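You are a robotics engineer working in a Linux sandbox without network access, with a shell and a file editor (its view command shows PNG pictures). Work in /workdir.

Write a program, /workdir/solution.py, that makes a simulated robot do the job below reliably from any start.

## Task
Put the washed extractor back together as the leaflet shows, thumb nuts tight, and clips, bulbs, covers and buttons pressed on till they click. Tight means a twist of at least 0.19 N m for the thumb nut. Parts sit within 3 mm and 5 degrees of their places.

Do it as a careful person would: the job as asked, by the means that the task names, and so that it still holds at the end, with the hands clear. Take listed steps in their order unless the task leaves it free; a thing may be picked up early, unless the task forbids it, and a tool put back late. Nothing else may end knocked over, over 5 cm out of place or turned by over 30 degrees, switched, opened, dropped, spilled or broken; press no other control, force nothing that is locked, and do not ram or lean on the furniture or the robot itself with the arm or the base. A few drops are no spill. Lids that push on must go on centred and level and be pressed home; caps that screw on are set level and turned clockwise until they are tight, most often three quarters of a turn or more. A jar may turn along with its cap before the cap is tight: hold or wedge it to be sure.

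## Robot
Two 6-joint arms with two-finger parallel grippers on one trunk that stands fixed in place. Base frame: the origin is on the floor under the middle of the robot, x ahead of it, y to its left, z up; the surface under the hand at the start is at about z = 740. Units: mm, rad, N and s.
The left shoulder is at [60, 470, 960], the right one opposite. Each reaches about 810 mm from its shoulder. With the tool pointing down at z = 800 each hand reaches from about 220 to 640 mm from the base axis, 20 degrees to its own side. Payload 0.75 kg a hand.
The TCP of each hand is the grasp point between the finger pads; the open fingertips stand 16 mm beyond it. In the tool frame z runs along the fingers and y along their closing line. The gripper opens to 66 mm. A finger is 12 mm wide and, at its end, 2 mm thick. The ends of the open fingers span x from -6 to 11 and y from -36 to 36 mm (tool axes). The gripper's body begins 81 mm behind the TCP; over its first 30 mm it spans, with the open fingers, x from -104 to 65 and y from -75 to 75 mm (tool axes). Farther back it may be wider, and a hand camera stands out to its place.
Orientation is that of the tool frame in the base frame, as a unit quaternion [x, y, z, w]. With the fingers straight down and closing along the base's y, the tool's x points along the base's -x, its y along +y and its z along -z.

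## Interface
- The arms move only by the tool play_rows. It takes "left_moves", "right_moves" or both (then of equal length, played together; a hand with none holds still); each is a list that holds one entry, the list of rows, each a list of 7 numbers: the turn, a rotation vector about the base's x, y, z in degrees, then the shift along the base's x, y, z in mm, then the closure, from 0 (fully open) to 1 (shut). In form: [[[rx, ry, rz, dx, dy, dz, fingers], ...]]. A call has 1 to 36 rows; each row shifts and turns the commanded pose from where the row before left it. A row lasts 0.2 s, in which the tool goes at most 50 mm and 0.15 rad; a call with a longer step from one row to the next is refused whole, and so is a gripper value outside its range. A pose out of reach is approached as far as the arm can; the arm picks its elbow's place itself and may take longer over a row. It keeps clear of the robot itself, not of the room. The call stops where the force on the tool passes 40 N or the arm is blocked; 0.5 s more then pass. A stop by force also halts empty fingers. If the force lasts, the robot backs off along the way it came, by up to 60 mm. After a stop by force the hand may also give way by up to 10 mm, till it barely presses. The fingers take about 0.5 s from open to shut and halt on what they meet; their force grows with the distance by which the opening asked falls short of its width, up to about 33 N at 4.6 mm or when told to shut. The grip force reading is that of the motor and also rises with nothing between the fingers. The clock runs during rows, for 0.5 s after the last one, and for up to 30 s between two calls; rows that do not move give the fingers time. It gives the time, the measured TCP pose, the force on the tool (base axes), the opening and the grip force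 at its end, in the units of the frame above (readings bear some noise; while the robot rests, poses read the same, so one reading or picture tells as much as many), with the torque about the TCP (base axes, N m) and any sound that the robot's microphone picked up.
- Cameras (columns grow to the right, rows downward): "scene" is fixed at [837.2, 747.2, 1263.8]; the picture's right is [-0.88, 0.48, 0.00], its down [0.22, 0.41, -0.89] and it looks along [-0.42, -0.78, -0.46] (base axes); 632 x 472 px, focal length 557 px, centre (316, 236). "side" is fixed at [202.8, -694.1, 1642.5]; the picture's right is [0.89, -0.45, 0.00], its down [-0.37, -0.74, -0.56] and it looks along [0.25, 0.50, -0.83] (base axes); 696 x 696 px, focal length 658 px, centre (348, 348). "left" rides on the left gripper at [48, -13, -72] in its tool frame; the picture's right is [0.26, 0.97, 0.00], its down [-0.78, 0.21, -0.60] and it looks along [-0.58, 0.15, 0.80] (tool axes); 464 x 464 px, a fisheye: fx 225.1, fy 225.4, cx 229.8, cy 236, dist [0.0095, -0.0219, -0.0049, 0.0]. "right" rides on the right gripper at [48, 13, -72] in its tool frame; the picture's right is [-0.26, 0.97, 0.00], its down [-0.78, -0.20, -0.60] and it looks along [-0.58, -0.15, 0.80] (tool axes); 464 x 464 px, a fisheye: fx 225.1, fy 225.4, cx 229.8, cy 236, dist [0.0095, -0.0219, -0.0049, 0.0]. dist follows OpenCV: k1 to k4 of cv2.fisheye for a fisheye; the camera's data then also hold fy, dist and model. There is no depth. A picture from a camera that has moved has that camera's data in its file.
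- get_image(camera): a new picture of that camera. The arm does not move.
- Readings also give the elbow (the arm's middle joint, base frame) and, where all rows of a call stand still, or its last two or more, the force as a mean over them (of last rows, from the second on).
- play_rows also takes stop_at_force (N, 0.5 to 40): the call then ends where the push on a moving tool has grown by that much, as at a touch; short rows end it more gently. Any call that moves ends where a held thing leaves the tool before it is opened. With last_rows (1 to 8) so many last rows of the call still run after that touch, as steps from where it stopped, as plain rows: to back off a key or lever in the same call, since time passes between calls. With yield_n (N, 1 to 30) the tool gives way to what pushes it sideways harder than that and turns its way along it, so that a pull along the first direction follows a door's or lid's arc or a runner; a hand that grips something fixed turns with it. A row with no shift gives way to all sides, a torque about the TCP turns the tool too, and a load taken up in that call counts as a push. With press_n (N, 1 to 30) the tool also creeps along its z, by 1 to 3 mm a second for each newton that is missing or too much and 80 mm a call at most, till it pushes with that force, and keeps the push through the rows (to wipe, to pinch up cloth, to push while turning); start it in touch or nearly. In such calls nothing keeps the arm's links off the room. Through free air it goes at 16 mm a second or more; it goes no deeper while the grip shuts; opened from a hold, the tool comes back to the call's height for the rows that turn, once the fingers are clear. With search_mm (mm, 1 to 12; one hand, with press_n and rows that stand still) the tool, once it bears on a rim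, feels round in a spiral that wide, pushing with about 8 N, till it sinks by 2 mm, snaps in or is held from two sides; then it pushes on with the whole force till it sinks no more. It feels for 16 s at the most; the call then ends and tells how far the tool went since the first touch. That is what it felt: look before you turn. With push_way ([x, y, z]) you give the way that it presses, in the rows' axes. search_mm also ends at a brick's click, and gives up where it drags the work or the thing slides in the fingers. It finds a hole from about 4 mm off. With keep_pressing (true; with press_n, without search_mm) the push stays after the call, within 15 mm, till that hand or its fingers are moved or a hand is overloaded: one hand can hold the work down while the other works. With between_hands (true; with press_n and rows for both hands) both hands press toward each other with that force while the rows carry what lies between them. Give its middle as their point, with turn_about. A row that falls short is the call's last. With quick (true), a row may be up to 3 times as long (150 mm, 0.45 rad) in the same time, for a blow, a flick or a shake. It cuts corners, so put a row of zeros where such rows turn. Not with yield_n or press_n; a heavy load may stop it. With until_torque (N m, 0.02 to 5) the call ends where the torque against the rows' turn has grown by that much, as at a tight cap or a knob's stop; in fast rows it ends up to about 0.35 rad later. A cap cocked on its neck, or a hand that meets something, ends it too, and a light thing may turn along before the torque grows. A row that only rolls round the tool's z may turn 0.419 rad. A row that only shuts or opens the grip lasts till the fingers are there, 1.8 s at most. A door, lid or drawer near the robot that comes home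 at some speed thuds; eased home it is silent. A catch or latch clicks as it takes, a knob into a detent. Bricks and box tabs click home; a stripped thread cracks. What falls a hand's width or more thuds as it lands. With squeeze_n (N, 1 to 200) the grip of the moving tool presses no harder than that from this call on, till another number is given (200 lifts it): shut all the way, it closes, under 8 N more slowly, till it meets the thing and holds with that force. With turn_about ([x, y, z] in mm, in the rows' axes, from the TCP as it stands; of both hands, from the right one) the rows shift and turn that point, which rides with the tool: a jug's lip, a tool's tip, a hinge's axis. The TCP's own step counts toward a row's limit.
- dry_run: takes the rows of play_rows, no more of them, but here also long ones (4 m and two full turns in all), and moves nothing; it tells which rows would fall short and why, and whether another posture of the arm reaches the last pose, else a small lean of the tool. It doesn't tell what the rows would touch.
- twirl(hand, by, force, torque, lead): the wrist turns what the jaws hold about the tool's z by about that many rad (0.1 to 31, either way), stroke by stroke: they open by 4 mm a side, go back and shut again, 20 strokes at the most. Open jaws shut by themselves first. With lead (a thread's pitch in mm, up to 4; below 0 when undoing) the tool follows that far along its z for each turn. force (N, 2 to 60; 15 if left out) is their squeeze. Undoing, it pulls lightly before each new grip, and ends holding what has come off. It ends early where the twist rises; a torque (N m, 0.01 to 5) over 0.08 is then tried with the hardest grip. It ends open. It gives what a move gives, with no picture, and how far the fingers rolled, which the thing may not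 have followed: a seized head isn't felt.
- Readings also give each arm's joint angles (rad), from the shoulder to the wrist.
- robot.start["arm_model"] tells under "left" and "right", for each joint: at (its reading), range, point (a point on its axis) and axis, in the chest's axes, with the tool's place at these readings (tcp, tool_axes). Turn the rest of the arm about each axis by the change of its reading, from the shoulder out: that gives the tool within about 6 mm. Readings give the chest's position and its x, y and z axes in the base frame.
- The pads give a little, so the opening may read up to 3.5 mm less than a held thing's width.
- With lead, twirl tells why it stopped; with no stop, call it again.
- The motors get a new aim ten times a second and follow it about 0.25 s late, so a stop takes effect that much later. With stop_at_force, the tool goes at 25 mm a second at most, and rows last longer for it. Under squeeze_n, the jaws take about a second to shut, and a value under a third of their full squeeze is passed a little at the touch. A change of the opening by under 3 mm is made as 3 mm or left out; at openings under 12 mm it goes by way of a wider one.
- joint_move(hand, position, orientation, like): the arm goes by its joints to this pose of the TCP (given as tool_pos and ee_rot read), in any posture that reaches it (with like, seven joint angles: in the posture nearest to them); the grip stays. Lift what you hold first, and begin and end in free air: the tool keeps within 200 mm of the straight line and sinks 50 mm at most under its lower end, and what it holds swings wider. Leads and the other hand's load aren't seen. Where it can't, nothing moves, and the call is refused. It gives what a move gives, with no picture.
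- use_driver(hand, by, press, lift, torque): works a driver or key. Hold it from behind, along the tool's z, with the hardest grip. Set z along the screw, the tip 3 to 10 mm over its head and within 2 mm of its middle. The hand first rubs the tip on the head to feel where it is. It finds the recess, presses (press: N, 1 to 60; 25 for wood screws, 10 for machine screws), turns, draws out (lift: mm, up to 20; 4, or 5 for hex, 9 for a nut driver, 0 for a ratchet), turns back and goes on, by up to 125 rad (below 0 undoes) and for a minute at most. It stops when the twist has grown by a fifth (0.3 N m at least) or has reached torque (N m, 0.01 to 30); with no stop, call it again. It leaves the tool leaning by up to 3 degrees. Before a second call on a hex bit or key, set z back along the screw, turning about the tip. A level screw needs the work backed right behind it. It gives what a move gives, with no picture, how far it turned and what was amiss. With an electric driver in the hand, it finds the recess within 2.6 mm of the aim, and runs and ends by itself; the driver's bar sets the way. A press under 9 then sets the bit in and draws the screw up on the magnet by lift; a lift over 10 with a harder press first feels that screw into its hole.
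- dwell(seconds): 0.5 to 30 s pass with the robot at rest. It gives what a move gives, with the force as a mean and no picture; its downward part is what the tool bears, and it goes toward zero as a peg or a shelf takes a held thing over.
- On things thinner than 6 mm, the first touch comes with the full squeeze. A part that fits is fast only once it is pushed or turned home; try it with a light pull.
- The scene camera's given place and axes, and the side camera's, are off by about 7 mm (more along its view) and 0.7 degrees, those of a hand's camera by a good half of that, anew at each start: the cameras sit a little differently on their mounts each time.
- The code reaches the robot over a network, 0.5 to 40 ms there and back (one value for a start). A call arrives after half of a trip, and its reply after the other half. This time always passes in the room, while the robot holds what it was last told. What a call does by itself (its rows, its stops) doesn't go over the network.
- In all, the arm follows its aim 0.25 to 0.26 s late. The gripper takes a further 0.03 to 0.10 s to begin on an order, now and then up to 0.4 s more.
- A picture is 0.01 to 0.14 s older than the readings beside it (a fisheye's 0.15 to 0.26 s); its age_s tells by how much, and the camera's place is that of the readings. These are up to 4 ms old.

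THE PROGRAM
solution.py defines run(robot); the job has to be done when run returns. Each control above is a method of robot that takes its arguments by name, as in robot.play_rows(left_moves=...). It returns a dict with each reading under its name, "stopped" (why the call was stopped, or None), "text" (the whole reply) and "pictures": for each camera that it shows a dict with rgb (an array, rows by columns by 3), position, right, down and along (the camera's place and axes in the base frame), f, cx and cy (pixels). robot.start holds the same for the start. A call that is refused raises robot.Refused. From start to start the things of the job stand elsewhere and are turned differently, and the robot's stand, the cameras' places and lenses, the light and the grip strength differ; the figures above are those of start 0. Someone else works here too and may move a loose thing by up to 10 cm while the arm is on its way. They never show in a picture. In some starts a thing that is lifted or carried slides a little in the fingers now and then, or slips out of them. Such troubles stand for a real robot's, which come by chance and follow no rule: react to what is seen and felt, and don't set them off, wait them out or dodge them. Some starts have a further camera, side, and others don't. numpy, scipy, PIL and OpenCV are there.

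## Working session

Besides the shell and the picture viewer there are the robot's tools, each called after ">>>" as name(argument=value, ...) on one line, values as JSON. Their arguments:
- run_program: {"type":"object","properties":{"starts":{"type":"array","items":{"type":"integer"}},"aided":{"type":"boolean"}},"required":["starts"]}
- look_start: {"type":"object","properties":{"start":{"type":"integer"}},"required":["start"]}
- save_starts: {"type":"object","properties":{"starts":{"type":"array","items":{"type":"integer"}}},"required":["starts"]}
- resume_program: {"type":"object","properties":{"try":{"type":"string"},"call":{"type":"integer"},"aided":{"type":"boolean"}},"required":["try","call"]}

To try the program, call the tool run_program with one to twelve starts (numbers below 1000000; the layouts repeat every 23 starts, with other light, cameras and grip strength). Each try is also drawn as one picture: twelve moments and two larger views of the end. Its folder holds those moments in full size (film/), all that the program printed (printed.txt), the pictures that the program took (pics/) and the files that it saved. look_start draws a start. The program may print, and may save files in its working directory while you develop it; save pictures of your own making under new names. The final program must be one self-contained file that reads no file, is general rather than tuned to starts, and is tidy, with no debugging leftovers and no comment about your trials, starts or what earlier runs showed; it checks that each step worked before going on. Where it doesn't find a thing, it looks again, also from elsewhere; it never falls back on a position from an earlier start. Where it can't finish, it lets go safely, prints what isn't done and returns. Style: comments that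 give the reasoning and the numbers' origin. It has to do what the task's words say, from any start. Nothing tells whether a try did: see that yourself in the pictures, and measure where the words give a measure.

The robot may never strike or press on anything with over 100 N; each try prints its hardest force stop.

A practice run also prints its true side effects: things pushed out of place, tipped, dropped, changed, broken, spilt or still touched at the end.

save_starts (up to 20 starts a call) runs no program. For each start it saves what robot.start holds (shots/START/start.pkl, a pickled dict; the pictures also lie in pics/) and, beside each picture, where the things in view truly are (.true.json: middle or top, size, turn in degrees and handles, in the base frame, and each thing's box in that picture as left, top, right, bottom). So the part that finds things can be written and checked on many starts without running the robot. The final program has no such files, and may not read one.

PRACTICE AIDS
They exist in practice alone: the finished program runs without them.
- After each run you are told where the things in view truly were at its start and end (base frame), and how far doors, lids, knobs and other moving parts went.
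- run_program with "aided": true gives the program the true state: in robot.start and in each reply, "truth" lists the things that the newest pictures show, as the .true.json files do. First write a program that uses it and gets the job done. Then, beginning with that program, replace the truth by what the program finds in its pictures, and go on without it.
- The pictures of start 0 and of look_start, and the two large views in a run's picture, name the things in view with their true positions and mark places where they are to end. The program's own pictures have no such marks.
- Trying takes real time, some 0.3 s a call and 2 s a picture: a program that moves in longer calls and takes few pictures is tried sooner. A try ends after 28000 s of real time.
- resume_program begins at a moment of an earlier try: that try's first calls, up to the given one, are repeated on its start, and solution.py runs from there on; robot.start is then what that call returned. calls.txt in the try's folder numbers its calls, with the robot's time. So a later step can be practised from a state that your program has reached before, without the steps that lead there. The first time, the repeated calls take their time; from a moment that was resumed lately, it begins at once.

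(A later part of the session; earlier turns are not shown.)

```bash
cd /workdir && cat src/72_planner.py
```

```text
# ----------------------------------------------------------------------------------------------
# Planning: which arm takes a part, with which grip, and where it is set down on the way
# ----------------------------------------------------------------------------------------------

class Scene:
    """All that is known to stand on the table. Fitted parts have their poses in the body's frame."""

    def __init__(self, body, leaflet, ground, loose):
        self.body, self.leaflet, self.ground = body, leaflet, ground
        self.loose, self.fitted = loose, []

    def parts(self, skip=None):
        return ([(p.kind, p.pose) for p in self.loose if p is not skip]
                + [(p.kind, self.body @ p.pose) for p in self.fitted if p is not skip])

    def missing(self):
        counts = {kind: count - sum(k is kind for k, _ in self.parts()) for kind, count in COUNTS.items()}
        return {kind: count for kind, count in counts.items() if count > 0}

    def covers(self, skip=None):
        """What can hide the body from a camera."""
        return [(kind.solids, T) for kind, T in self.parts(skip)]

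    def things(self, skip=None):
        """What can hide a part from a camera."""
        return [(BODY, self.body), (LEAFLET, self.leaflet)] + self.covers(skip)

    def floor(self, P):
        """The height of the flat surface under each point; NaN where none is known."""
        own = apply(inverse(self.body), P * [1, 1, 0]) * [1, 1, 0]
        off = BODY[0].beside(own)
        return np.where(off > 2, self.ground.floor_at(P), np.where((off < -2) & (distance(OPENINGS, own) > 1), self.body[2, 3], np.nan))

    def flat_spots(self):
        """Places on the table, the trays and the body, there also right over the wells."""
        P = np.vstack([apply(self.body, np.c_[WELLS, (0, 0)]), level_grid((250, -600), (740, 600), 0, 10).reshape(-1, 3)])
        P[:, 2] = np.where(BODY[0].beside(apply(inverse(self.body), P)) < 0, self.body[2, 3], self.ground.floor_at(P))
        return P[np.isfinite(P[:, 2])]

    def bears(self, kind, spot, yaw):
        """Whether the part would stand firm there; a large one may bridge an opening of the body."""
        if kind.radius < 40:
            reach = 0.6 * kind.radius + 8 + 14 * (kind is BULB)  # a bulb may topple
            return bool(np.all(self.floor(spot + spread_out(reach, reach / 3, *np.eye(3)[:2])) == spot[2]))
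        rim = 0.94 * kind.rims[kind.rims[:, 2] == 0, :3] @ rot_z(yaw).T
        rim = rim[self.floor(spot + rim) == spot[2]]
        return len(rim) > 0 and (rim @ circle(0, 0, 0, 1)[:, :3].T).max(0).min() > 15

    def obstacles(self, skip=None, more=()):
        return Obstacles([(BODY, HOLES, self.body), (FITTINGS, [], self.body), (LEAFLET, [], self.leaflet), (ROBOT_BASE, [], pose())]
                         + [([TRAY], [TRAY_HOLLOW], T) for T in self.ground.trays] + [(STAND, [], pose(p=spot)) for spot in self.ground.stands]
                         + [(kind.solids, HOLLOWS.get(kind, []), T) for kind, T in (*self.parts(skip), *more)])


class Move:
    """One arm picks a part up and brings it to a goal: its seat, or a resting place on the way."""

    def __init__(self, arm, pick, place, goal, seat=None):
        self.arm, self.pick, self.place, self.goal, self.seat = arm, pick, place, goal, seat
        self.cost = pick.cost + place.cost


def match(arm, picks, places, goal):
    """The cheapest move with the same hold at both ends, or None."""
    best, bounds = None, {key: picks.bound[key] + places.bound[key] for key in picks.bound if key in places.bound}
    for key in sorted(bounds, key=bounds.get):
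        if bounds[key] < cost_of(best) and picks.best(key) and places.best(key):
            best = cheapest([best, Move(arm, picks.best(key), places.best(key), goal)])
    return best


@functools.cache
def footprint(kind):
    """Points all over a standing part's foot, close enough that no stud fits between them."""
    P = spread_out(kind.radius, 5, *np.eye(3)[:2])
    return np.vstack([P[np.min([solid.beside(P) for solid in kind.solids], 0) < 0], kind.rims[::2, :3]])


class Planner:
    """The moves that bring one part to one seat. Fitting it is finer work than picking it up, so
    the hand's posture counts double there. A lying part is stood up first."""
    DETOUR = 60  # what it costs to set a part down on the way

    def __init__(self, scene, arms, part, seat):
        self.scene, self.arms, self.part, self.kind, self.seat = scene, arms, part, part.kind, seat
        self.goal = scene.body @ seat.at(seat.depth)
        self.picks = {arm: Options(arm, self.kind, part.pose, scene.obstacles(), picking=True) for arm in arms}
        self.places = self.options_at(self.goal, lifts=seat.lifts, weight=2)
        self.direct = None if is_lying(part.pose) else self.match(self.picks, self.places, self.goal)
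        if self.direct:
            self.direct.seat = seat
        self.estimate = min(cost_of(self.direct), easiest(self.picks) + easiest(self.places) + self.DETOUR + 40)
        if is_lying(part.pose):  # it had better stay with the arm that is to fit it
            self.estimate = min(self.estimate, *(cost_of(self.picks[arm].easiest()) + cost_of(self.places[arm].easiest()) for arm in arms))

    def options_at(self, T, **how):
        obstacles = self.scene.obstacles(self.part, [(self.kind, T)])
        return {arm: Options(arm, self.kind, T, obstacles, **how) for arm in self.arms}

    def match(self, picks, places, goal):
        return cheapest(match(arm, picks[arm], places[arm], goal) for arm in self.arms)

    def move(self):
        """The first move, or None."""
        return self.direct if cost_of(self.direct) <= self.estimate else cheapest([self.direct, self.relayed()])

    def resting_places(self, upright, avoid):
        """Poses in which the part can wait, the likeliest to serve first."""
        kind, scene, out = self.kind, self.scene, []
        givers, takers = ([arm for arm in self.arms if cost_of(options[arm].easiest()) < easiest(options) + 60] for options in (self.picks, self.places))
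        if not takers or not givers:
            return
        spots, obstacles = scene.flat_spots(), scene.obstacles(self.part)
        if avoid or is_lying(self.part.pose):
            spots = spots[(spots[:, 2] < TABLE + 10) & (distance(BODY, apply(inverse(scene.body), spots)) > 30)]
        for solids, T in avoid:
            spots = spots[distance(solids, apply(inverse(T), spots)) > kind.radius + 30]
        far = sum(np.min([np.maximum(np.hypot(*(spots - arm.kin.shoulder)[:, :2].T), 540) for arm in arms], 0) ** 3
                  for arms in ((givers, takers) if upright else (givers,)))
        far = far + 2e4 * np.hypot(*(spots - self.goal[:3, 3])[:, :2].T) + 3e6 * np.maximum(scene.ground.front + 50 - spots[:, 0], 0)
        turns = range(0, 180, 15) if kind.period else (0,) if upright else range(0, 360, 45)
        for spot in spots[np.argsort(far)[:2500]]:
            if any(norm(spot - taken) < (22 if upright and kind is not BULB else 45) for taken in out):
                continue
            for yaw in np.array(turns) * DEG + yaw_of(scene.body):
                T = pose(rot_z(yaw), spot) if upright else lying(kind, spot, yaw, spot[2])
                P = apply(T, footprint(kind))
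                P[:, 2] = np.maximum(P[:, 2], spot[2] + 6)
                if scene.bears(kind, spot, yaw) and obstacles.room(P, 5.5) >= 0:
                    out.append(spot)
                    yield T

    def onward(self, T, there, anywhere):
        """What the rest of the way costs from a resting place, given the grips there."""
        if is_lying(T):
            upright = pose(p=apply(T, (self.kind.radius, 0, self.kind.height / 2)))
            return cost_of(self.match(there, self.options_at(upright), upright)) + 2 * self.DETOUR
        anywhere = anywhere or easiest(there) < easiest(self.picks) - 40
        further = easiest(there) + easiest(self.places) + 3 * self.DETOUR if anywhere else np.inf
        return min(cost_of(self.match(there, self.places, self.goal)), further)

    def relayed(self, avoid=()):
        """The move to the best resting place, which keeps clear of some things to avoid; or None.
        One more move has to bring the part home, unless it is stood up, put out of the way or
        brought within easier reach."""
        best, lies = None, is_lying(self.part.pose)
        can_stand = not lies or any(picks.best(key) for picks in self.picks.values() for key in STEEP if key in picks.bound)
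        for upright in [True] * can_stand + [False] * lies:
            served = 0
            for T in itertools.islice(self.resting_places(upright, avoid), 200):
                there = self.options_at(T)
                onward = self.onward(T, there, lies or avoid)
                first = onward < np.inf and self.match(self.picks, there, T)
                if first:
                    first.cost += onward + self.DETOUR
                    best, served = cheapest([best, first]), served + 1
                    if served > 15:
                        break
        return best


def share_out(scene, arms, seats):
    """The ways to share like parts out among their seats, each a list of plans; the cheapest first."""
    parts = [part for part in scene.loose if part.kind is seats[0].kind]
    plans = {(part, seat): Planner(scene, arms, part, seat) for part in parts for seat in seats}
    shares = [sorted((plans[pair] for pair in zip(some, order)), key=lambda plan: plan.estimate)
              for some in itertools.permutations(parts, min(len(parts), len(seats))) for order in itertools.permutations(seats)]
    return sorted(shares, key=lambda share: sum(min(plan.estimate, 999) for plan in share))


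def choose(scene, arms, seats):
    """The part and the move to go on with, or None."""
    return next(((plan.part, plan.move) for share in share_out(scene, arms, seats) for plan in share if plan.move), None)


def put_aside(scene, arms, part, avoid):
    """The move that takes a part away from some things, or None."""
    seat = min((seat for seats in STEPS for seat in seats if seat.kind is part.kind), key=lambda seat: norm(apply(scene.body, (*seat.place, 0)) - part.middle))
    return Planner(scene, arms, part, seat).relayed(avoid)


def make_room(scene, arms, seats, limit):
    """A small part and the move that puts it aside, if without such parts in the way these seats
    could be filled for less than the limit; or None."""
    trial = copy.copy(scene)
    trial.loose = [p for p in scene.loose if p.kind is seats[0].kind or p.kind.radius > 25]
    chosen = choose(trial, arms, seats)
    if chosen:
        part, move = chosen
        needed = np.vstack([apply(move.goal, footprint(part.kind))] + [apply(g.tool, hand_cloud(g.opening)[0]) for g in (move.pick, move.place)])
        blockers = [p for p in scene.loose if p not in trial.loose and distance(p.kind.solids, apply(inverse(p.pose), needed)).min() < 10]
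        for blocker in blockers if move.cost + Planner.DETOUR * len(blockers) < limit else ():
            aside = put_aside(scene, arms, blocker, [([Cylinder(70, -99, 99)], T) for T in (part.pose, move.goal, move.pick.tool @ pose(p=-100 * UP))])
            if aside:
                return blocker, aside
    return None


def grip_in_place(scene, arms, kind, seat, shift=None):
    """The easiest grip on a part in its seat, as a move that goes nowhere; or None. If the body is
    to be slid by it, it has to serve all along the way."""
    moves, T = [], scene.body @ seat.at(seat.depth)
    for arm in arms:
        options = Options(arm, kind, T, scene.obstacles(None, [(kind, T)]))
        for grip in (grip for some in options.by_key.values() for grip in some if shift is not None):
            way = shift / norm(shift)
            lever = abs(np.cross(T[:3, 3] - arm.kin.shoulder, way)[2])  # the waist stalls at 20 N on about 500 mm
            sideways = norm(np.cross(grip.tool[:3, 1], way))  # friction alone then holds the knob
            grip.cost = max(grip.cost, *strain(arm, np.array(lane(grip.tool, shift)))) + 1.5 * max(0, lever - 450) + 50 * sideways ** 2
        options.rank()
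        grip = options.easiest()
        moves += [Move(arm, grip, grip, T, seat)] if cost_of(grip) < np.inf else []
    return cheapest(moves)


def lane(T, shift):
    """The poses of a thing as it is slid along."""
    return [shifted(T, share * shift) for share in np.linspace(0, 1, int(norm(shift) / 15) + 2)[1:]]


def in_lane(parts, body, shift):
    """The parts that the body would run into, or come so near that the hand couldn't get at them."""
    def hindered(part):
        now, *later = (distance(BODY, apply(inverse(T) @ part.pose, part.kind.rims[:, :3])).min() for T in (body, *lane(body, shift)))
        return min(later) < 12 or later[-1] < min(45, now - 15)

    return list(filter(hindered, parts))


def way_to_pull(scene, arms, steps):
    """How far and which way to pull the body toward the robot, so that far seats come nearer and
    the hand gets at what lies behind it; None if the steps to come gain little by that."""
    plans = [plan for seats in steps if seats for plan in share_out(scene, arms, seats)[0]]
    hard = [plan for plan in plans if max(easiest(plan.picks), easiest(plan.places)) > 115]  # at the very end of the reach, or hemmed in

    def burden(trial):
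        return sum(min((Planner(trial, arms, plan.part, plan.seat) if plan.part in trial.loose else plan).estimate, 500) for plan in hard)

    def leeway(T):
        return min((TRAY.beside(apply(inverse(tray) @ T, TOP_EDGES[:, :3])).min() for tray in scene.ground.trays), default=99)

    best, found = burden(scene) - 25, None
    for length, heading in itertools.product(range(30, 106, 15), np.arange(150, 211, 7.5) * DEG):
        shift = (length + 10) * toward(heading)  # the pull may end short
        poses, trial = lane(scene.body, shift), copy.copy(scene)
        blockers = in_lane(scene.loose, scene.body, shift)
        trial.body, trial.loose = shifted(scene.body, length * toward(heading)), [p for p in scene.loose if p not in blockers]
        cost = 0.4 * length + 10 * len(blockers) + 2 * max(0, 20 - min(map(leeway, poses)))
        off_table = apply(poses[-1], BODY[0].rim(0)[:, :3])[:, 0].min() < max(225, scene.ground.front - 40)
        if cost < best and not off_table and min(map(leeway, poses)) > min(3, leeway(scene.body) - 2):
            cost += burden(trial)
            if cost < best:
                best, found = cost, shift
    return found


class Sweep:
    """The headings (degrees) between which an arm can turn a nut with one tilt of the hand."""
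    OPENING = 36
    PLUMB = 1.08  # at this tilt the wrist stands over the nut, so that the last joint alone turns

    def __init__(self, arm, tilt, headings, cost):
        self.arm, self.tilt, self.high, self.low = arm, tilt, headings[-1], headings[0]
        self.cost = cost + 3000 / (self.high - self.low)  # short strokes are many strokes


def sweeps(arm, tilt, ends, obstacles):
    """Every stretch of headings over which the hand can hold a nut at both ends of its way."""
    bearing, (points, wanted), run = arm.kin.bearing(ends[0][:3, 3]) / DEG, hand_cloud(Sweep.OPENING), []
    for heading in bearing + np.arange(-120, 121, 7.5):
        tools = np.array([pose(rot_z(heading * DEG), T[:3, 3]) @ grasp(NUT, 0, tilt) for T in ends])
        costs = strain(arm, tools)
        if max(costs) == np.inf or obstacles.room(apply(tools[-1], points), 0.7 * wanted) < 0:
            run = []
            continue
        run.append((heading, max(costs)))
        for first in range(len(run) - 4):
            yield Sweep(arm, tilt, [h for h, _ in run[first:]], max(cost for _, cost in run[first:]))


def best_sweep(scene, arms, nut, seat):
    ends, obstacles = [scene.body @ seat.at(z) for z in (seat.rest, seat.depth)], scene.obstacles(nut)
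    return cheapest(sweep for arm in arms for tilt in (Sweep.PLUMB, *TILTS) if tilt > 0 for sweep in sweeps(arm, tilt, ends, obstacles))
```

```bash
cd /workdir && cat src/80_carry.py
```

```text
# ----------------------------------------------------------------------------------------------
# Handling one part
# ----------------------------------------------------------------------------------------------

class Setback(Exception):
    """Something didn't work out; the hands are empty and the step can be planned anew."""


class GiveUp(Exception):
    """The job can't be finished."""


class Carry:
    """One move of a part: picked up, brought along, and set down or put into its seat."""

    def __init__(self, job, part, move):
        self.job, self.scene, self.part, self.kind = job, job.scene, part, part.kind
        self.move, self.arm, self.seat = move, move.arm, move.seat
        self.body = job.scene.body  # as this arm sees it, which makes up for the errors of its readings
        self.hold = None  # the part's pose in the tool frame
        self.bias = np.zeros(3)  # added to the aim after the part has caught on one side of its seat
        self.pushed = False  # whether it has been pushed against something

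    # ---- taking

    def find(self, span):
        """Look for the loose part within so many mm of where it was last seen, then round about."""
        part, picture, things = self.part, self.arm.look(), self.scene.things(self.part)
        turns = [a + b for a in range(-20, 21, 10) for b in (0, 180)] if is_lying(part.pose) else range(-10, 11, 5)
        seen = fit_resting(picture, self.kind, part.pose, things, span, turns, leeway=3)
        if seen.merit < 0.6:
            others = [p for p in self.scene.loose if p is not part and p.kind is self.kind]
            near = [s for s in detect(picture, [self.kind], part.middle, 160, things) if s.merit > 0.45 and not any(overlap(s, p) for p in others)]
            seen = max([seen, *near], key=lambda s: s.merit)
        before, now = part.pose, aligned(self.kind, seen.pose, part.pose)
        note(self.arm, picture, "find", (self.kind, seen.pose), merit=seen.merit, moved=gap(before, now))
        if seen.merit < 0.35:
            self.arm.failed.append(self.move.pick.tool)
            self.job.lose(part, part.middle, "isn't where it was")
        part.pose = now
        if norm(gap(before, now) * [1, 1, 1, 60, 60, 60]) > 14:
            raise Setback(f"the {self.kind.name} has moved")

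    def pick(self):
        arm, part, grip = self.arm, self.part, self.move.pick
        aim = inverse(part.pose) @ grip.tool
        arm.preset(grip.opening)
        self.job.travel(arm, raised(grip.tool, 75))
        self.find(12)
        arm.line(raised(part.pose @ aim, 28))
        arm.settle(raised(part.pose @ aim, 28), PAD, 3.0, 1)
        self.find(6)
        self.close_on(part.pose @ aim)
        self.taken_at = arm.pose
        arm.line(raised(arm.pose, 26))
        self.check_hold()

    def take_in_place(self, z):
        """Grip the part where it stands in its seat, at this height."""
        arm, grip = self.arm, self.move.pick
        arm.preset(grip.opening)
        self.job.travel(arm, raised(grip.tool, 35))
        self.inspect(z)
        tool = self.body @ self.seat.at(z) @ inverse(self.move.goal) @ grip.tool
        arm.steer(raised(tool, 15), PAD)
        self.close_on(tool, self.body @ self.seat.at(z))

    def close_on(self, tool, T=None):
        """Grip the part, which is at T or where it was last seen."""
        arm, grip = self.arm, self.move.pick
        arm.steer(tool, PAD)
        arm.settle(tool, PAD, 1.0, 3)
        straightened = turned(self.part.pose if T is None else T, rot_z(grip.askew), apply(tool, PAD))
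        self.hold = inverse(tool) @ straightened
        self.hold[[0, 2], 3] = (inverse(arm.pose) @ straightened)[[0, 2], 3]  # the pads centre it along y
        missed = norm(apply(tool, PAD) - apply(arm.pose, PAD))
        if missed < 5:
            if abs(grip.askew) > 20 * DEG:
                arm.shut(6)  # a hard squeeze would shoot it out before it has turned
            arm.shut()
        note(arm, None, "grip", off=gap(tool, arm.pose), missed=missed, width=arm.width, want=grip.width)
        if missed >= 5 or not -5 < arm.width - grip.width < 2 + 12 * abs(grip.askew):  # the pads give by up to 3.5 mm
            arm.failed.append(grip.tool)
            self.let_go(grip.opening)
            raise Setback(f"no good grip on the {self.kind.name}")

    def check_hold(self):
        if self.arm.width < 0.5 * self.move.pick.width:
            self.job.lose(self.part, apply(self.arm.pose, PAD), "slipped out")

    def let_go(self, opening):
        self.arm.open(opening)
        self.arm.line(raised(self.arm.pose, 35))

    # ---- carrying

    def bring(self, tool):
        self.job.travel(self.arm, tool, apply(self.hold, self.kind.rims[::3, :3]), self.part)
        self.check_hold()

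    def look(self):
        """The part's pose in the fingers and the body's, from one picture; gives the angle by
        which the part has pivoted since the last look."""
        picture, before = self.arm.look(), self.hold
        fit = fit_held(picture, self.kind, picture.tool @ before, apply(picture.tool, PAD), [(BODY, self.body)], self.pushed)
        self.hold = inverse(picture.tool) @ fit.pose
        turn = to_rotvec(self.hold[:3, :3] @ before[:3, :3].T)
        note(self.arm, picture, "sight", (self.kind, fit.pose), held=fit.support, slid=np.r_[apply(self.hold @ inverse(before), PAD) - PAD, turn], w=self.arm.width)
        if self.seat:
            self.see_body(picture, fit.pose)
        return abs(turn[1])

    def see_body(self, picture, T):
        """Take the body's pose from a picture in which the part is at T."""
        seen = self.job.see_body(picture, [(self.kind.solids, T)] + self.scene.covers(self.part))
        self.body = self.body if seen is None else seen

    def allows(self, tool):
        """Whether the hand can get to a pose that differs from the planned one."""
        points = hand_cloud(round(self.move.pick.width))[0]
        return self.arm.kin.spare(tool) >= 0 and self.scene.obstacles(self.part).room(apply(tool, points), -1) >= 0

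    def set_down(self, planned, goal, opening):
        """Leave the part at a resting place; level, if the hand can lean as that needs."""
        arm, middle = self.arm, (0, 0, self.kind.height / 2)
        self.bring(raised(planned, 30))
        self.look()
        tool = aligned(self.kind, goal, planned @ self.hold) @ inverse(self.hold)
        if not self.allows(tool):
            tool = shifted(planned, apply(goal, middle) - apply(planned @ self.hold, middle))
            tool = raised(tool, apply(goal, self.kind.rims[:, :3])[:, 2].min() - apply(tool @ self.hold, self.kind.rims[:, :3])[:, 2].min())
        arm.steer(raised(tool, 8), PAD)
        arm.settle(raised(tool, 8), PAD, 2.0, 1)
        for _ in range(2):  # a little too low, so that the part doesn't drop when the fingers open
            arm.steer(raised(tool, -2), PAD)
        note(arm, None, "rest", off=gap(tool, arm.pose), lean=np.degrees(gap(planned, tool)[3:]))
        self.check_hold()
        self.part.pose = shifted(goal, (apply(arm.pose @ self.hold, middle) - apply(goal, middle)) * [1, 1, 0])
        self.let_go(opening)

    # ---- fitting

    def tool_at(self, z):
        seat = shifted(self.body @ self.seat.at(z), self.bias)
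        return aligned(self.kind, seat, self.move.place.tool @ self.hold) @ inverse(self.hold)

    def offset(self):
        """The foot's offset from the seat's axis and its height over the top face, by the readings."""
        return (inverse(self.body @ self.seat.at(0)) @ self.arm.pose @ self.hold)[:3, 3]

    def aim(self, z, within=None, tries=0):
        if self.arm.steer(self.tool_at(z), self.hold[:3, 3], rest=2):
            self.arm.settle(self.tool_at(z), self.hold[:3, 3], within, tries)
        self.check_hold()

    def lower(self, depth):
        """Go down step by step, steering, till the part is at a depth or stops; tells which."""
        z, stalls = self.offset()[2], 0
        while z > depth + 1.5 and stalls < 2:  # once, it may just be the shoulder that sticks
            before, aim = z, max(z - (10 if z < self.seat.mouth - 11 else 5), depth - 1.5)
            self.aim(aim)
            z = self.offset()[2]
            note(self.arm, None, "lower", at=self.offset())
            stalls += before - z < min(2.5, 0.5 * (before - aim))
        return z < depth + self.seat.slop

    def caught(self):
        """Whether the part has caught on one side of its seat. The hand doesn't feel that, as the
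        part pivots in the fingers. The next aim is then nearer to the other side."""
        wide = self.kind.radius > 25
        if not (wide or self.pushed) or self.look() < (2.5 if wide else 12) * DEG:
            return False
        away = (self.arm.pose @ self.hold)[:3, 2] * [1, 1, 0]
        self.bias = self.bias + 1.5 * wide * away / (norm(away) + 1e-9)
        return True

    def offer(self, insist):
        """From over the seat, put the part in; tells whether it went in. Unless told to insist,
        a part that stands on the very mouth isn't pushed."""
        arm, seat = self.arm, self.seat
        depth = seat.rest + self.move.place.lift
        self.aim(seat.mouth + 3, 0.8, 5)
        note(arm, None, "offered", at=self.offset(), bias=self.bias)
        self.lower(max(depth, seat.mouth - 5))
        if self.caught() or (self.offset()[2] > seat.mouth - 1.5 and not insist):
            return False
        if not self.lower(depth) or self.kind is NUT:  # a nut has to sit square on its thread
            self.pushed |= self.offset()[2] > seat.mouth - 3
            arm.feel(3)
            self.check_hold()
            note(arm, None, "searched", at=self.offset())
            if self.offset()[2] < seat.mouth - 3:
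                self.lower(depth)
        if self.clicked:
            return True
        if self.caught():
            return False
        off = self.offset()
        return seat.depth - 4 < off[2] < depth + seat.slop and norm(off[:2]) < 4.5

    def insert(self):
        """Tells whether the part went into its seat."""
        arm, seat = self.arm, self.seat
        self.bring(self.tool_at(seat.mouth + 30))
        self.look()
        arm.sounds, deepest = "", seat.rest + self.move.place.lift
        for attempt in range(5):
            if attempt:
                arm.line(raised(arm.pose, seat.mouth + 10 - self.offset()[2]))
            if self.allows(self.tool_at(deepest)):
                self.aim(seat.mouth + 12, 2.0, 3)
                self.look()
            if not self.allows(self.tool_at(deepest)):
                break
            if self.offer(insist=attempt > 0):
                return True
        arm.failed.append(self.move.place.tool)
        return False

    @property
    def clicked(self):
        return self.arm.sounds.rfind("snap") > self.arm.sounds.rfind("pop")

    def press_home(self):
        """Push fits take up to 30 N; the joints' friction eats a few."""
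        for force in (20, 27, 33):
            if not self.clicked:
                self.arm.press(force)
                note(self.arm, None, "pressed", by=force, at=self.offset(), F=self.arm.force, w=self.arm.width)
        self.arm.relax()
        note(self.arm, None, "relaxed", at=self.offset(), F=self.arm.force)

    def inspect(self, z):
        """See the part in its seat, at about this height; gives the height seen, or None if the
        part doesn't sit there."""
        picture, kind, seat = self.arm.look(), self.kind, self.seat
        self.see_body(picture, self.body @ seat.at(z))
        guess, edges = self.body @ seat.at(z), kind.edges(picture, [(BODY, self.body)] + self.scene.covers(self.part), kind not in PALE)
        play = 2.5 if kind.period else 1
        fit = Fit(picture, guess, edges, (6, 4, 3, 2), guess, [play, play, 4, 0.01, 0.01, 0.02], doubt=0.3)
        height = (inverse(self.body) @ fit.pose)[2, 3]
        note(self.arm, picture, "inspect", (kind, fit.pose), self.body, at=gap(guess, fit.pose)[:3], want=float(z), sup=fit.support, n=fit.count, truth=guess)
        return height if fit.support > 0.4 else None


class Screwing(Carry):
    """Turning a thumb nut down, stroke by stroke. Its thread has a pitch of 1 mm and six turns;
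    it is tight some 15 degrees after it has come down. The fingers then slip on it at about
    0.35 N m, so a stroke too many does no harm."""
    FIRM = 0.27  # N m; the joints' friction alone reads up to 0.22

    def __init__(self, job, nut, sweep, seat, z):
        super().__init__(job, nut, Move(sweep.arm, Grip(0, None, 0), Grip(0, None, 0), None, seat))
        self.sweep, self.z, self.heading, self.turned = sweep, z, sweep.high, 0.0
        self.hold = inverse(raised(grasp(NUT, 0, sweep.tilt), 2))  # the fingertips stay clear of the guard's ears

    def tool(self, heading, lift=0.0):
        return pose(rot_z(heading * DEG), apply(self.body, (*self.seat.place, self.z + lift))) @ inverse(self.hold)

    def turn_to(self, heading, lift):
        count = int(abs(heading - self.heading) / 8) + 2
        self.arm.follow([self.tool(h, lift) for h in np.linspace(self.heading, heading, count)[1:]])
        self.heading = heading

    def twist(self):
        """The torque on the hand about the nut's axis, N m."""
        arm = self.arm
        lever = (arm.pose[:3, 3] - apply(self.body, (*self.seat.place, 0))) / 1000
        return arm.reply[arm.name + "_wrist_torque"][2] + np.cross(lever, arm.force)[2]

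    def stroke(self, high, low, lift):
        """Go back to one heading, so many mm over the nut, and turn it clockwise to another. Gives
        the twist that is left at the end, or None if the fingers didn't have the nut."""
        arm, twist = self.arm, None
        self.turn_to(high, lift)
        seen = self.inspect(self.z)
        if seen is not None:
            self.z = np.clip(0.7 * self.z + 0.3 * seen, self.seat.depth, self.seat.rest)
        if lift:
            arm.steer(self.tool(high, 14), PAD)
        arm.settle(self.tool(high), PAD, 0.8, 3)
        arm.settle(self.tool(high), PAD, 2.0, 4)
        before = self.offset() - self.z * UP
        if norm(before[:2]) < 3.5 and abs(before[2]) < 4:
            arm.shut()
            if seen is None and arm.width < NUT.radius:
                self.let_go(Sweep.OPENING)
                self.job.lose(self.part, apply(arm.pose, PAD), "has come off its stud")
            if self.holds_nut:
                self.z = max(self.seat.depth, self.z - (high - low) / 360)
                self.turn_to(low, -1)
                twist = self.twist() if self.holds_nut else None
            note(arm, None, "stroke", by=high - low, z=float(self.z), before=before, after=self.offset(), twist=twist, F=arm.force, w=arm.width)
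            arm.open(Sweep.OPENING, 2)
        note(arm, None, "free" if twist is not None else "MISS", twist=self.twist(), before=before)
        return twist

    @property
    def holds_nut(self):
        return abs(self.arm.width - 2 * NUT.radius) < 4

    def tighten(self):
        """Tells whether the nut ended down and tight. Strokes are short near the end, where the
        hand would otherwise roll off the nut."""
        sweep, turns = self.sweep, self.z - self.seat.depth
        self.arm.preset(Sweep.OPENING)
        self.job.travel(self.arm, self.tool(sweep.high, 30))
        middle, lift, firm, misses = (sweep.high + sweep.low) / 2, 30, 0, 0.0
        while firm < 3 and self.turned < turns + 1.5 and misses < 4:
            half = min(sweep.high - middle, max(22.5, 180 * (turns - 0.4 - self.turned)))
            twist = self.stroke(middle + half, middle - half, lift)
            lift, misses = (30, misses + 1) if twist is None else (0, max(0, misses - 0.5))
            if twist is not None:
                self.turned += half / 180
                firm += self.turned > turns - 0.4 and twist > self.FIRM
        self.let_go(Sweep.OPENING)
        note(self.arm, None, "TIGHT", turned=float(self.turned), firm=firm, misses=misses, z=float(self.z))
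        if misses < 4 and self.z < self.seat.depth + 1.5:
            return True
        self.arm.failed.append(self.tool(middle))
        return False


class Pulling(Carry):
    """Sliding the body over the table by the knob of its guard."""

    def slide(self, shift):
        """The arm is too soft to follow a line under load, so the force that it takes is fed
        forward, and corrected by how far each step gets."""
        arm, way, force = self.arm, shift / norm(shift), 12.0
        self.take_in_place(self.seat.depth)
        start, width = arm.pose, arm.width
        for _ in range(int(norm(shift) / 2) + 10):
            gone = (arm.pose[:3, 3] - start[:3, 3]) @ way
            if gone > norm(shift) - 3 or arm.width < width - 2 or arm.pose[2, 3] > start[2, 3] + 5:
                break  # there, or the fingers are coming off the knob
            ahead = shifted(start, (gone + 20) * way)
            target = shifted(ahead, 0.7 * (arm.pose[:3, 3] - ahead[:3, 3]) * [1, 1, 0])
            arm.drive([arm.kin.solve(target)], 0, [force * way])
            step = (arm.pose[:3, 3] - start[:3, 3]) @ way - gone
            note(arm, None, "pull", force=force, step=step, off=arm.pose[:3, 3] - start[:3, 3], turn=np.degrees(gap(start, arm.pose)[3:]), F=arm.force, w=arm.width)
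            force = np.clip(force + 0.4 * (5 - step), 0, 30)
        arm.relax()
        self.scene.body = shifted(self.body, gone * way)
        if gone < norm(shift) - 10:
            arm.failed.append(start)
        self.let_go(self.move.pick.opening)
        self.job.find_body(arm)
```

```bash
cd /workdir && cat src/90_job.py
```

```text
# ----------------------------------------------------------------------------------------------
# The job
# ----------------------------------------------------------------------------------------------

CRUISE = TABLE + BODY_HEIGHT + 62  # over the lamp covers, with room for the arm's sag
NO_LOAD = np.zeros((0, 3))


def route(arm, goal, points, obstacles):
    """Up, across over everything and down again; nearer to the shoulder if the leaflet is in the way."""
    def lifted(T, back=0):
        T = shifted(T, -back * toward(arm.kin.bearing(T[:3, 3])))
        return arm.within_reach(raised(T, max(0, CRUISE - apply(T, points)[:, 2].min())), 2)

    def upright(T):
        return lifted(pose(tool_axes(heading_of(T), 0), arm.kin.shoulder + arm.kin.wrist(T) - arm.kin.hand * UP))

    best, start = None, arm.pose
    for straighten, back in itertools.product((False, True), (0, 50, 110, 180)):
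        ends = [lifted(start, back), lifted(goal, back)]
        stops = [lifted(start), ends[0], *map(upright, ends[:2 * straighten]), ends[1], lifted(goal)]
        across = [lifted(T) for A, B in zip(stops, stops[1:]) if norm(gap(A, B)) > 0.01 for T in arm.kin.swing(A, B)]
        flaws = sum((arm.kin.solve(T)[4] < 10 * DEG) + (obstacles.room(apply(T, points), 12) < 0) for T in across)
        if best is None or flaws < best[0]:
            best = flaws, arm.kin.straight(start, stops[0], 35) + across + arm.kin.straight(stops[-1], goal, 35)
        if not flaws:
            break
    return best[1]


class Job:
    def __init__(self, robot):
        self.robot, self.scene = robot, None
        self.arms = [Arm(robot, name) for name in ("left", "right")]
        self.to_do = [list(seats) for seats in STEPS]
        self.home = None  # where the body stood at first
        self.search_from = None  # where to begin looking for a part that has gone missing

    # ---- moving about

    def go(self, arm, goal, load=NO_LOAD, skip=None):
        points = np.vstack([hand_cloud(max(round(arm.width), 30))[0], load])
        for _ in range(3):
            if arm.follow(route(arm, arm.within_reach(goal, 0), points, self.scene.obstacles(skip))):
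                return

    def stand_clear(self, arms):
        for arm in arms:
            if not arm.parked:
                self.go(arm, arm.parking)

    def travel(self, arm, goal, load=NO_LOAD, skip=None):
        """Only one arm is over the work at a time."""
        self.stand_clear(other for other in self.arms if other is not arm)
        self.go(arm, goal, load, skip)

    # ---- looking

    def look_round(self):
        body = locate_body(self.arms, self.robot)
        if body is None:
            raise GiveUp("the extractor isn't to be seen")
        pictures, body = survey(self.arms, body)
        leaflet = find_leaflet(pictures, body)
        things = [(BODY, body), (LEAFLET, leaflet)]
        parts = pool([s for picture in pictures for s in look_at_all(picture, COUNTS, things)], COUNTS)
        self.scene = Scene(body, leaflet, Ground(pictures, things + [(p.kind.solids, p.pose) for p in parts], parts), parts)
        self.home = self.search_from = body[:3, 3]

    def see_body(self, picture, things):
        """The body's pose in a picture, or None. It may have been pushed along, so the scene follows."""
        scene = self.scene
        fit = fit_body(picture, scene.body, [3] * 3 + [0.4 * DEG] * 3, (7, 4, 3, 2, 2), things)
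        for guesses in (lambda: [scene.body], lambda: [pose(T[:3, :3], [*T[:2, 3], scene.body[2, 3]]) for T in body_guesses(picture)]):
            if fit.support < 0.55:
                wide = search_body(picture, guesses(), things)
                fit = wide if wide.support > max(0.55, fit.support + 0.15) and wide.count > 0.5 * fit.count else fit
        off = gap(scene.body, fit.pose) * [1, 1, 0, 0, 0, 1]
        note(None, None, "body", sup=fit.support, n=fit.count, off=gap(scene.body, fit.pose))
        if fit.support < 0.5:
            return None
        scene.body = scene.body @ small(off * (1 if norm(off) > 6 else 0.5))  # a few mm may be this arm's own error
        return fit.pose

    def look_down(self, spot, arm=None):
        """A picture from over a spot, by the nearer arm unless one is named."""
        arm = arm or min(self.arms, key=lambda arm: norm(spot - arm.kin.shoulder))
        arm.preset(FULL_OPENING)
        tilt = np.interp(norm((spot - arm.kin.shoulder)[:2]), (500, 700), (0, 25)) * DEG
        self.travel(arm, arm.within_reach(pose(tool_axes(arm.kin.bearing(spot), tilt), spot)))
        return arm.look()

    def find_body(self, first):
        """After a slide: look at the body from well over it, with one arm and if need be the other."""
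        for arm, height in itertools.product(sorted(self.arms, key=lambda arm: arm is not first), (100, 170)):
            picture = self.look_down(self.scene.body[:3, 3] + [-30, 0, height], arm)
            if any(self.see_body(picture, self.scene.covers()) is not None for _ in range(2)):
                note(arm, picture, "found", None, self.scene.body)
                return
        raise GiveUp("the extractor isn't to be seen")

    def lose(self, part, place, how):
        self.scene.loose.remove(part)
        self.search_from = place
        raise Setback(f"the {part.kind.name} {how}")

    def search(self):
        """Look for missing parts from spot to spot, first where one was lost."""
        scene = self.scene
        centre, self.search_from = self.home if self.search_from is None else self.search_from, None
        spots = sorted(level_grid((330, -560), (640, 561), TABLE + 150, 140).reshape(-1, 3), key=lambda p: norm((p - centre)[:2]))
        for spot in [np.array([*centre[:2], TABLE + 150])] + spots:
            if not scene.missing():
                return
            picture = self.look_down(spot)
            found = pool(look_at_all(picture, scene.missing(), scene.things()), scene.missing(), scene.loose)
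            note(None, picture, "search", found and (found[0].kind, found[0].pose), found=[(s.kind.name, s.pose[:3, 3].round().tolist(), round(float(s.merit), 2)) for s in found])
            scene.loose += found

    # ---- working

    def advance(self, seats):
        """One move toward filling these seats."""
        scene, kind = self.scene, seats[0].kind
        if self.search_from is not None or kind in scene.missing():
            self.search()
        chosen = choose(scene, self.arms, seats)
        if cost_of(chosen and chosen[1]) > 150 and self.pull_nearer():
            return
        if cost_of(chosen and chosen[1]) > 200:
            chosen = make_room(scene, self.arms, seats, cost_of(chosen and chosen[1])) or chosen
        if not chosen:
            if kind not in scene.missing() and self.push_back():  # the pulled body may be what hems the part in
                return
            raise GiveUp(f"no {kind.name} is in sight and in reach")
        self.carry_out(*chosen)
        if chosen[1].seat:
            seats.remove(chosen[1].seat)

    def carry_out(self, part, move):
        note(move.arm, None, "MOVE", (part.kind, None), at=part.pose[:3, 3], tilts=np.array([tilt_of(move.pick.tool), tilt_of(move.place.tool)]), cost=move.cost, to="seat" if move.seat else move.goal[:3, 3])
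        carry = Carry(self, part, move)
        carry.pick()
        if not move.seat:
            return carry.set_down(move.place.tool, move.goal, move.place.opening)
        if not carry.insert():
            carry.set_down(carry.taken_at, part.pose, move.pick.opening)
            raise Setback(f"the {part.kind.name} doesn't go in")
        self.make_fast(carry)
        self.scene.loose.remove(part)
        self.scene.fitted.append(Sighting(part.kind, move.seat.at(move.seat.depth), 1.0))

    def make_fast(self, carry):
        """Press home or tighten a part that is in its seat. One that doesn't get fast is taken
        again, and put in anew unless it merely has to be pressed from a better side."""
        part, seat, clicks = carry.part, carry.seat, carry.kind in CLICKING
        for attempt in range(4):
            if attempt:
                carry = self.take_again(part, seat)
                if attempt > clicks:
                    carry.arm.failed.append(carry.move.pick.tool)
                    if not carry.insert():
                        carry.lower(seat.rest)
            if clicks:
                carry.press_home()
            carry.let_go(carry.move.place.opening)
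            height = carry.inspect(seat.rest)
            part.pose = self.scene.body @ seat.at(seat.rest)
            sits = carry.clicked if clicks else height is not None and height < seat.rest + 9
            if sits and (part.kind is not NUT or self.screw_down(part, seat)):
                return
        raise GiveUp(f"the {part.kind.name} doesn't get fast")

    def take_again(self, part, seat):
        move = grip_in_place(self.scene, self.arms, part.kind, seat)
        if not move:
            raise GiveUp(f"the {part.kind.name} can't be taken again")
        note(move.arm, None, "AGAIN", tilt=tilt_of(move.pick.tool))
        carry = Carry(self, part, move)
        carry.arm.sounds = ""
        carry.take_in_place(seat.rest)
        return carry

    def screw_down(self, nut, seat):
        """Tighten a nut; tells whether it has taken the thread."""
        z = seat.rest
        for _ in range(3):
            sweep = best_sweep(self.scene, self.arms, nut, seat)
            if not sweep:
                break
            note(sweep.arm, None, "SWEEP", tilt=sweep.tilt, by=sweep.high - sweep.low, cost=sweep.cost)
            screwing = Screwing(self, nut, sweep, seat, z)
            if screwing.tighten():
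                return True
            if screwing.turned > 3 and screwing.z > seat.rest - 1.5:
                return False
            z = screwing.z
        raise GiveUp("a thumb nut doesn't get tight")

    def slide_body(self, shift):
        """Put aside what stands in the body's way and slide it along; tells whether that could be done."""
        scene = self.scene
        if not grip_in_place(scene, self.arms, GUARD, GUARD_SEAT, shift):
            return False
        for part in in_lane(scene.loose, scene.body, shift):
            aside = put_aside(scene, self.arms, part, [(BODY, T) for T in lane(scene.body, 1.15 * shift)])
            if not aside:
                return False
            self.carry_out(part, aside)
        note(None, None, "SLIDE", shift=shift)
        guard = next(part for part in scene.fitted if part.kind is GUARD)
        Pulling(self, guard, grip_in_place(scene, self.arms, GUARD, GUARD_SEAT, shift)).slide(shift)
        note(None, None, "slid", off=scene.body[:3, 3] - self.home, yaw=yaw_of(scene.body) / DEG)
        return True

    def pull_nearer(self):
        """Once a nut holds the guard, the body can be pulled by its knob; tells whether it was."""
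        if sum(part.kind is NUT for part in self.scene.fitted) < 2:
            return False
        shift = way_to_pull(self.scene, self.arms, self.to_do)
        return shift is not None and self.slide_body(shift)

    def push_back(self):
        """Slide the body to where it stood; tells whether it was slid. It may end 50 mm from
        there, and half of that is left as a margin."""
        way = (self.home - self.scene.body[:3, 3]) * [1, 1, 0]
        return norm(way) > 25 and self.slide_body(way * (1 - 6 / norm(way)))

    def tidy_up(self):
        for _ in range(5):
            try:
                if not self.push_back():
                    break
            except Setback as reason:
                print("trying again:", reason)
        if norm(self.home - self.scene.body[:3, 3]) > 45:
            raise GiveUp("the extractor isn't back in its place")

    def fill(self, seats):
        for _ in range(8 + 4 * len(seats)):
            try:
                self.advance(seats)
            except Setback as reason:
                print("trying again:", reason)
                note(None, None, "SETBACK", why=reason)
            if not seats:
                return
        raise GiveUp(f"too many setbacks with the {seats[0].kind.name}")


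def run(robot):
    job = Job(robot)
    try:
        job.look_round()
        for seats in job.to_do:
            job.fill(seats)
        job.tidy_up()
        print("the extractor is together")
    except GiveUp as reason:
        print(f"stopped: {reason}; not done:", ", ".join(seat.kind.name for seats in job.to_do for seat in seats))
    if job.scene:
        job.stand_clear(job.arms)
```

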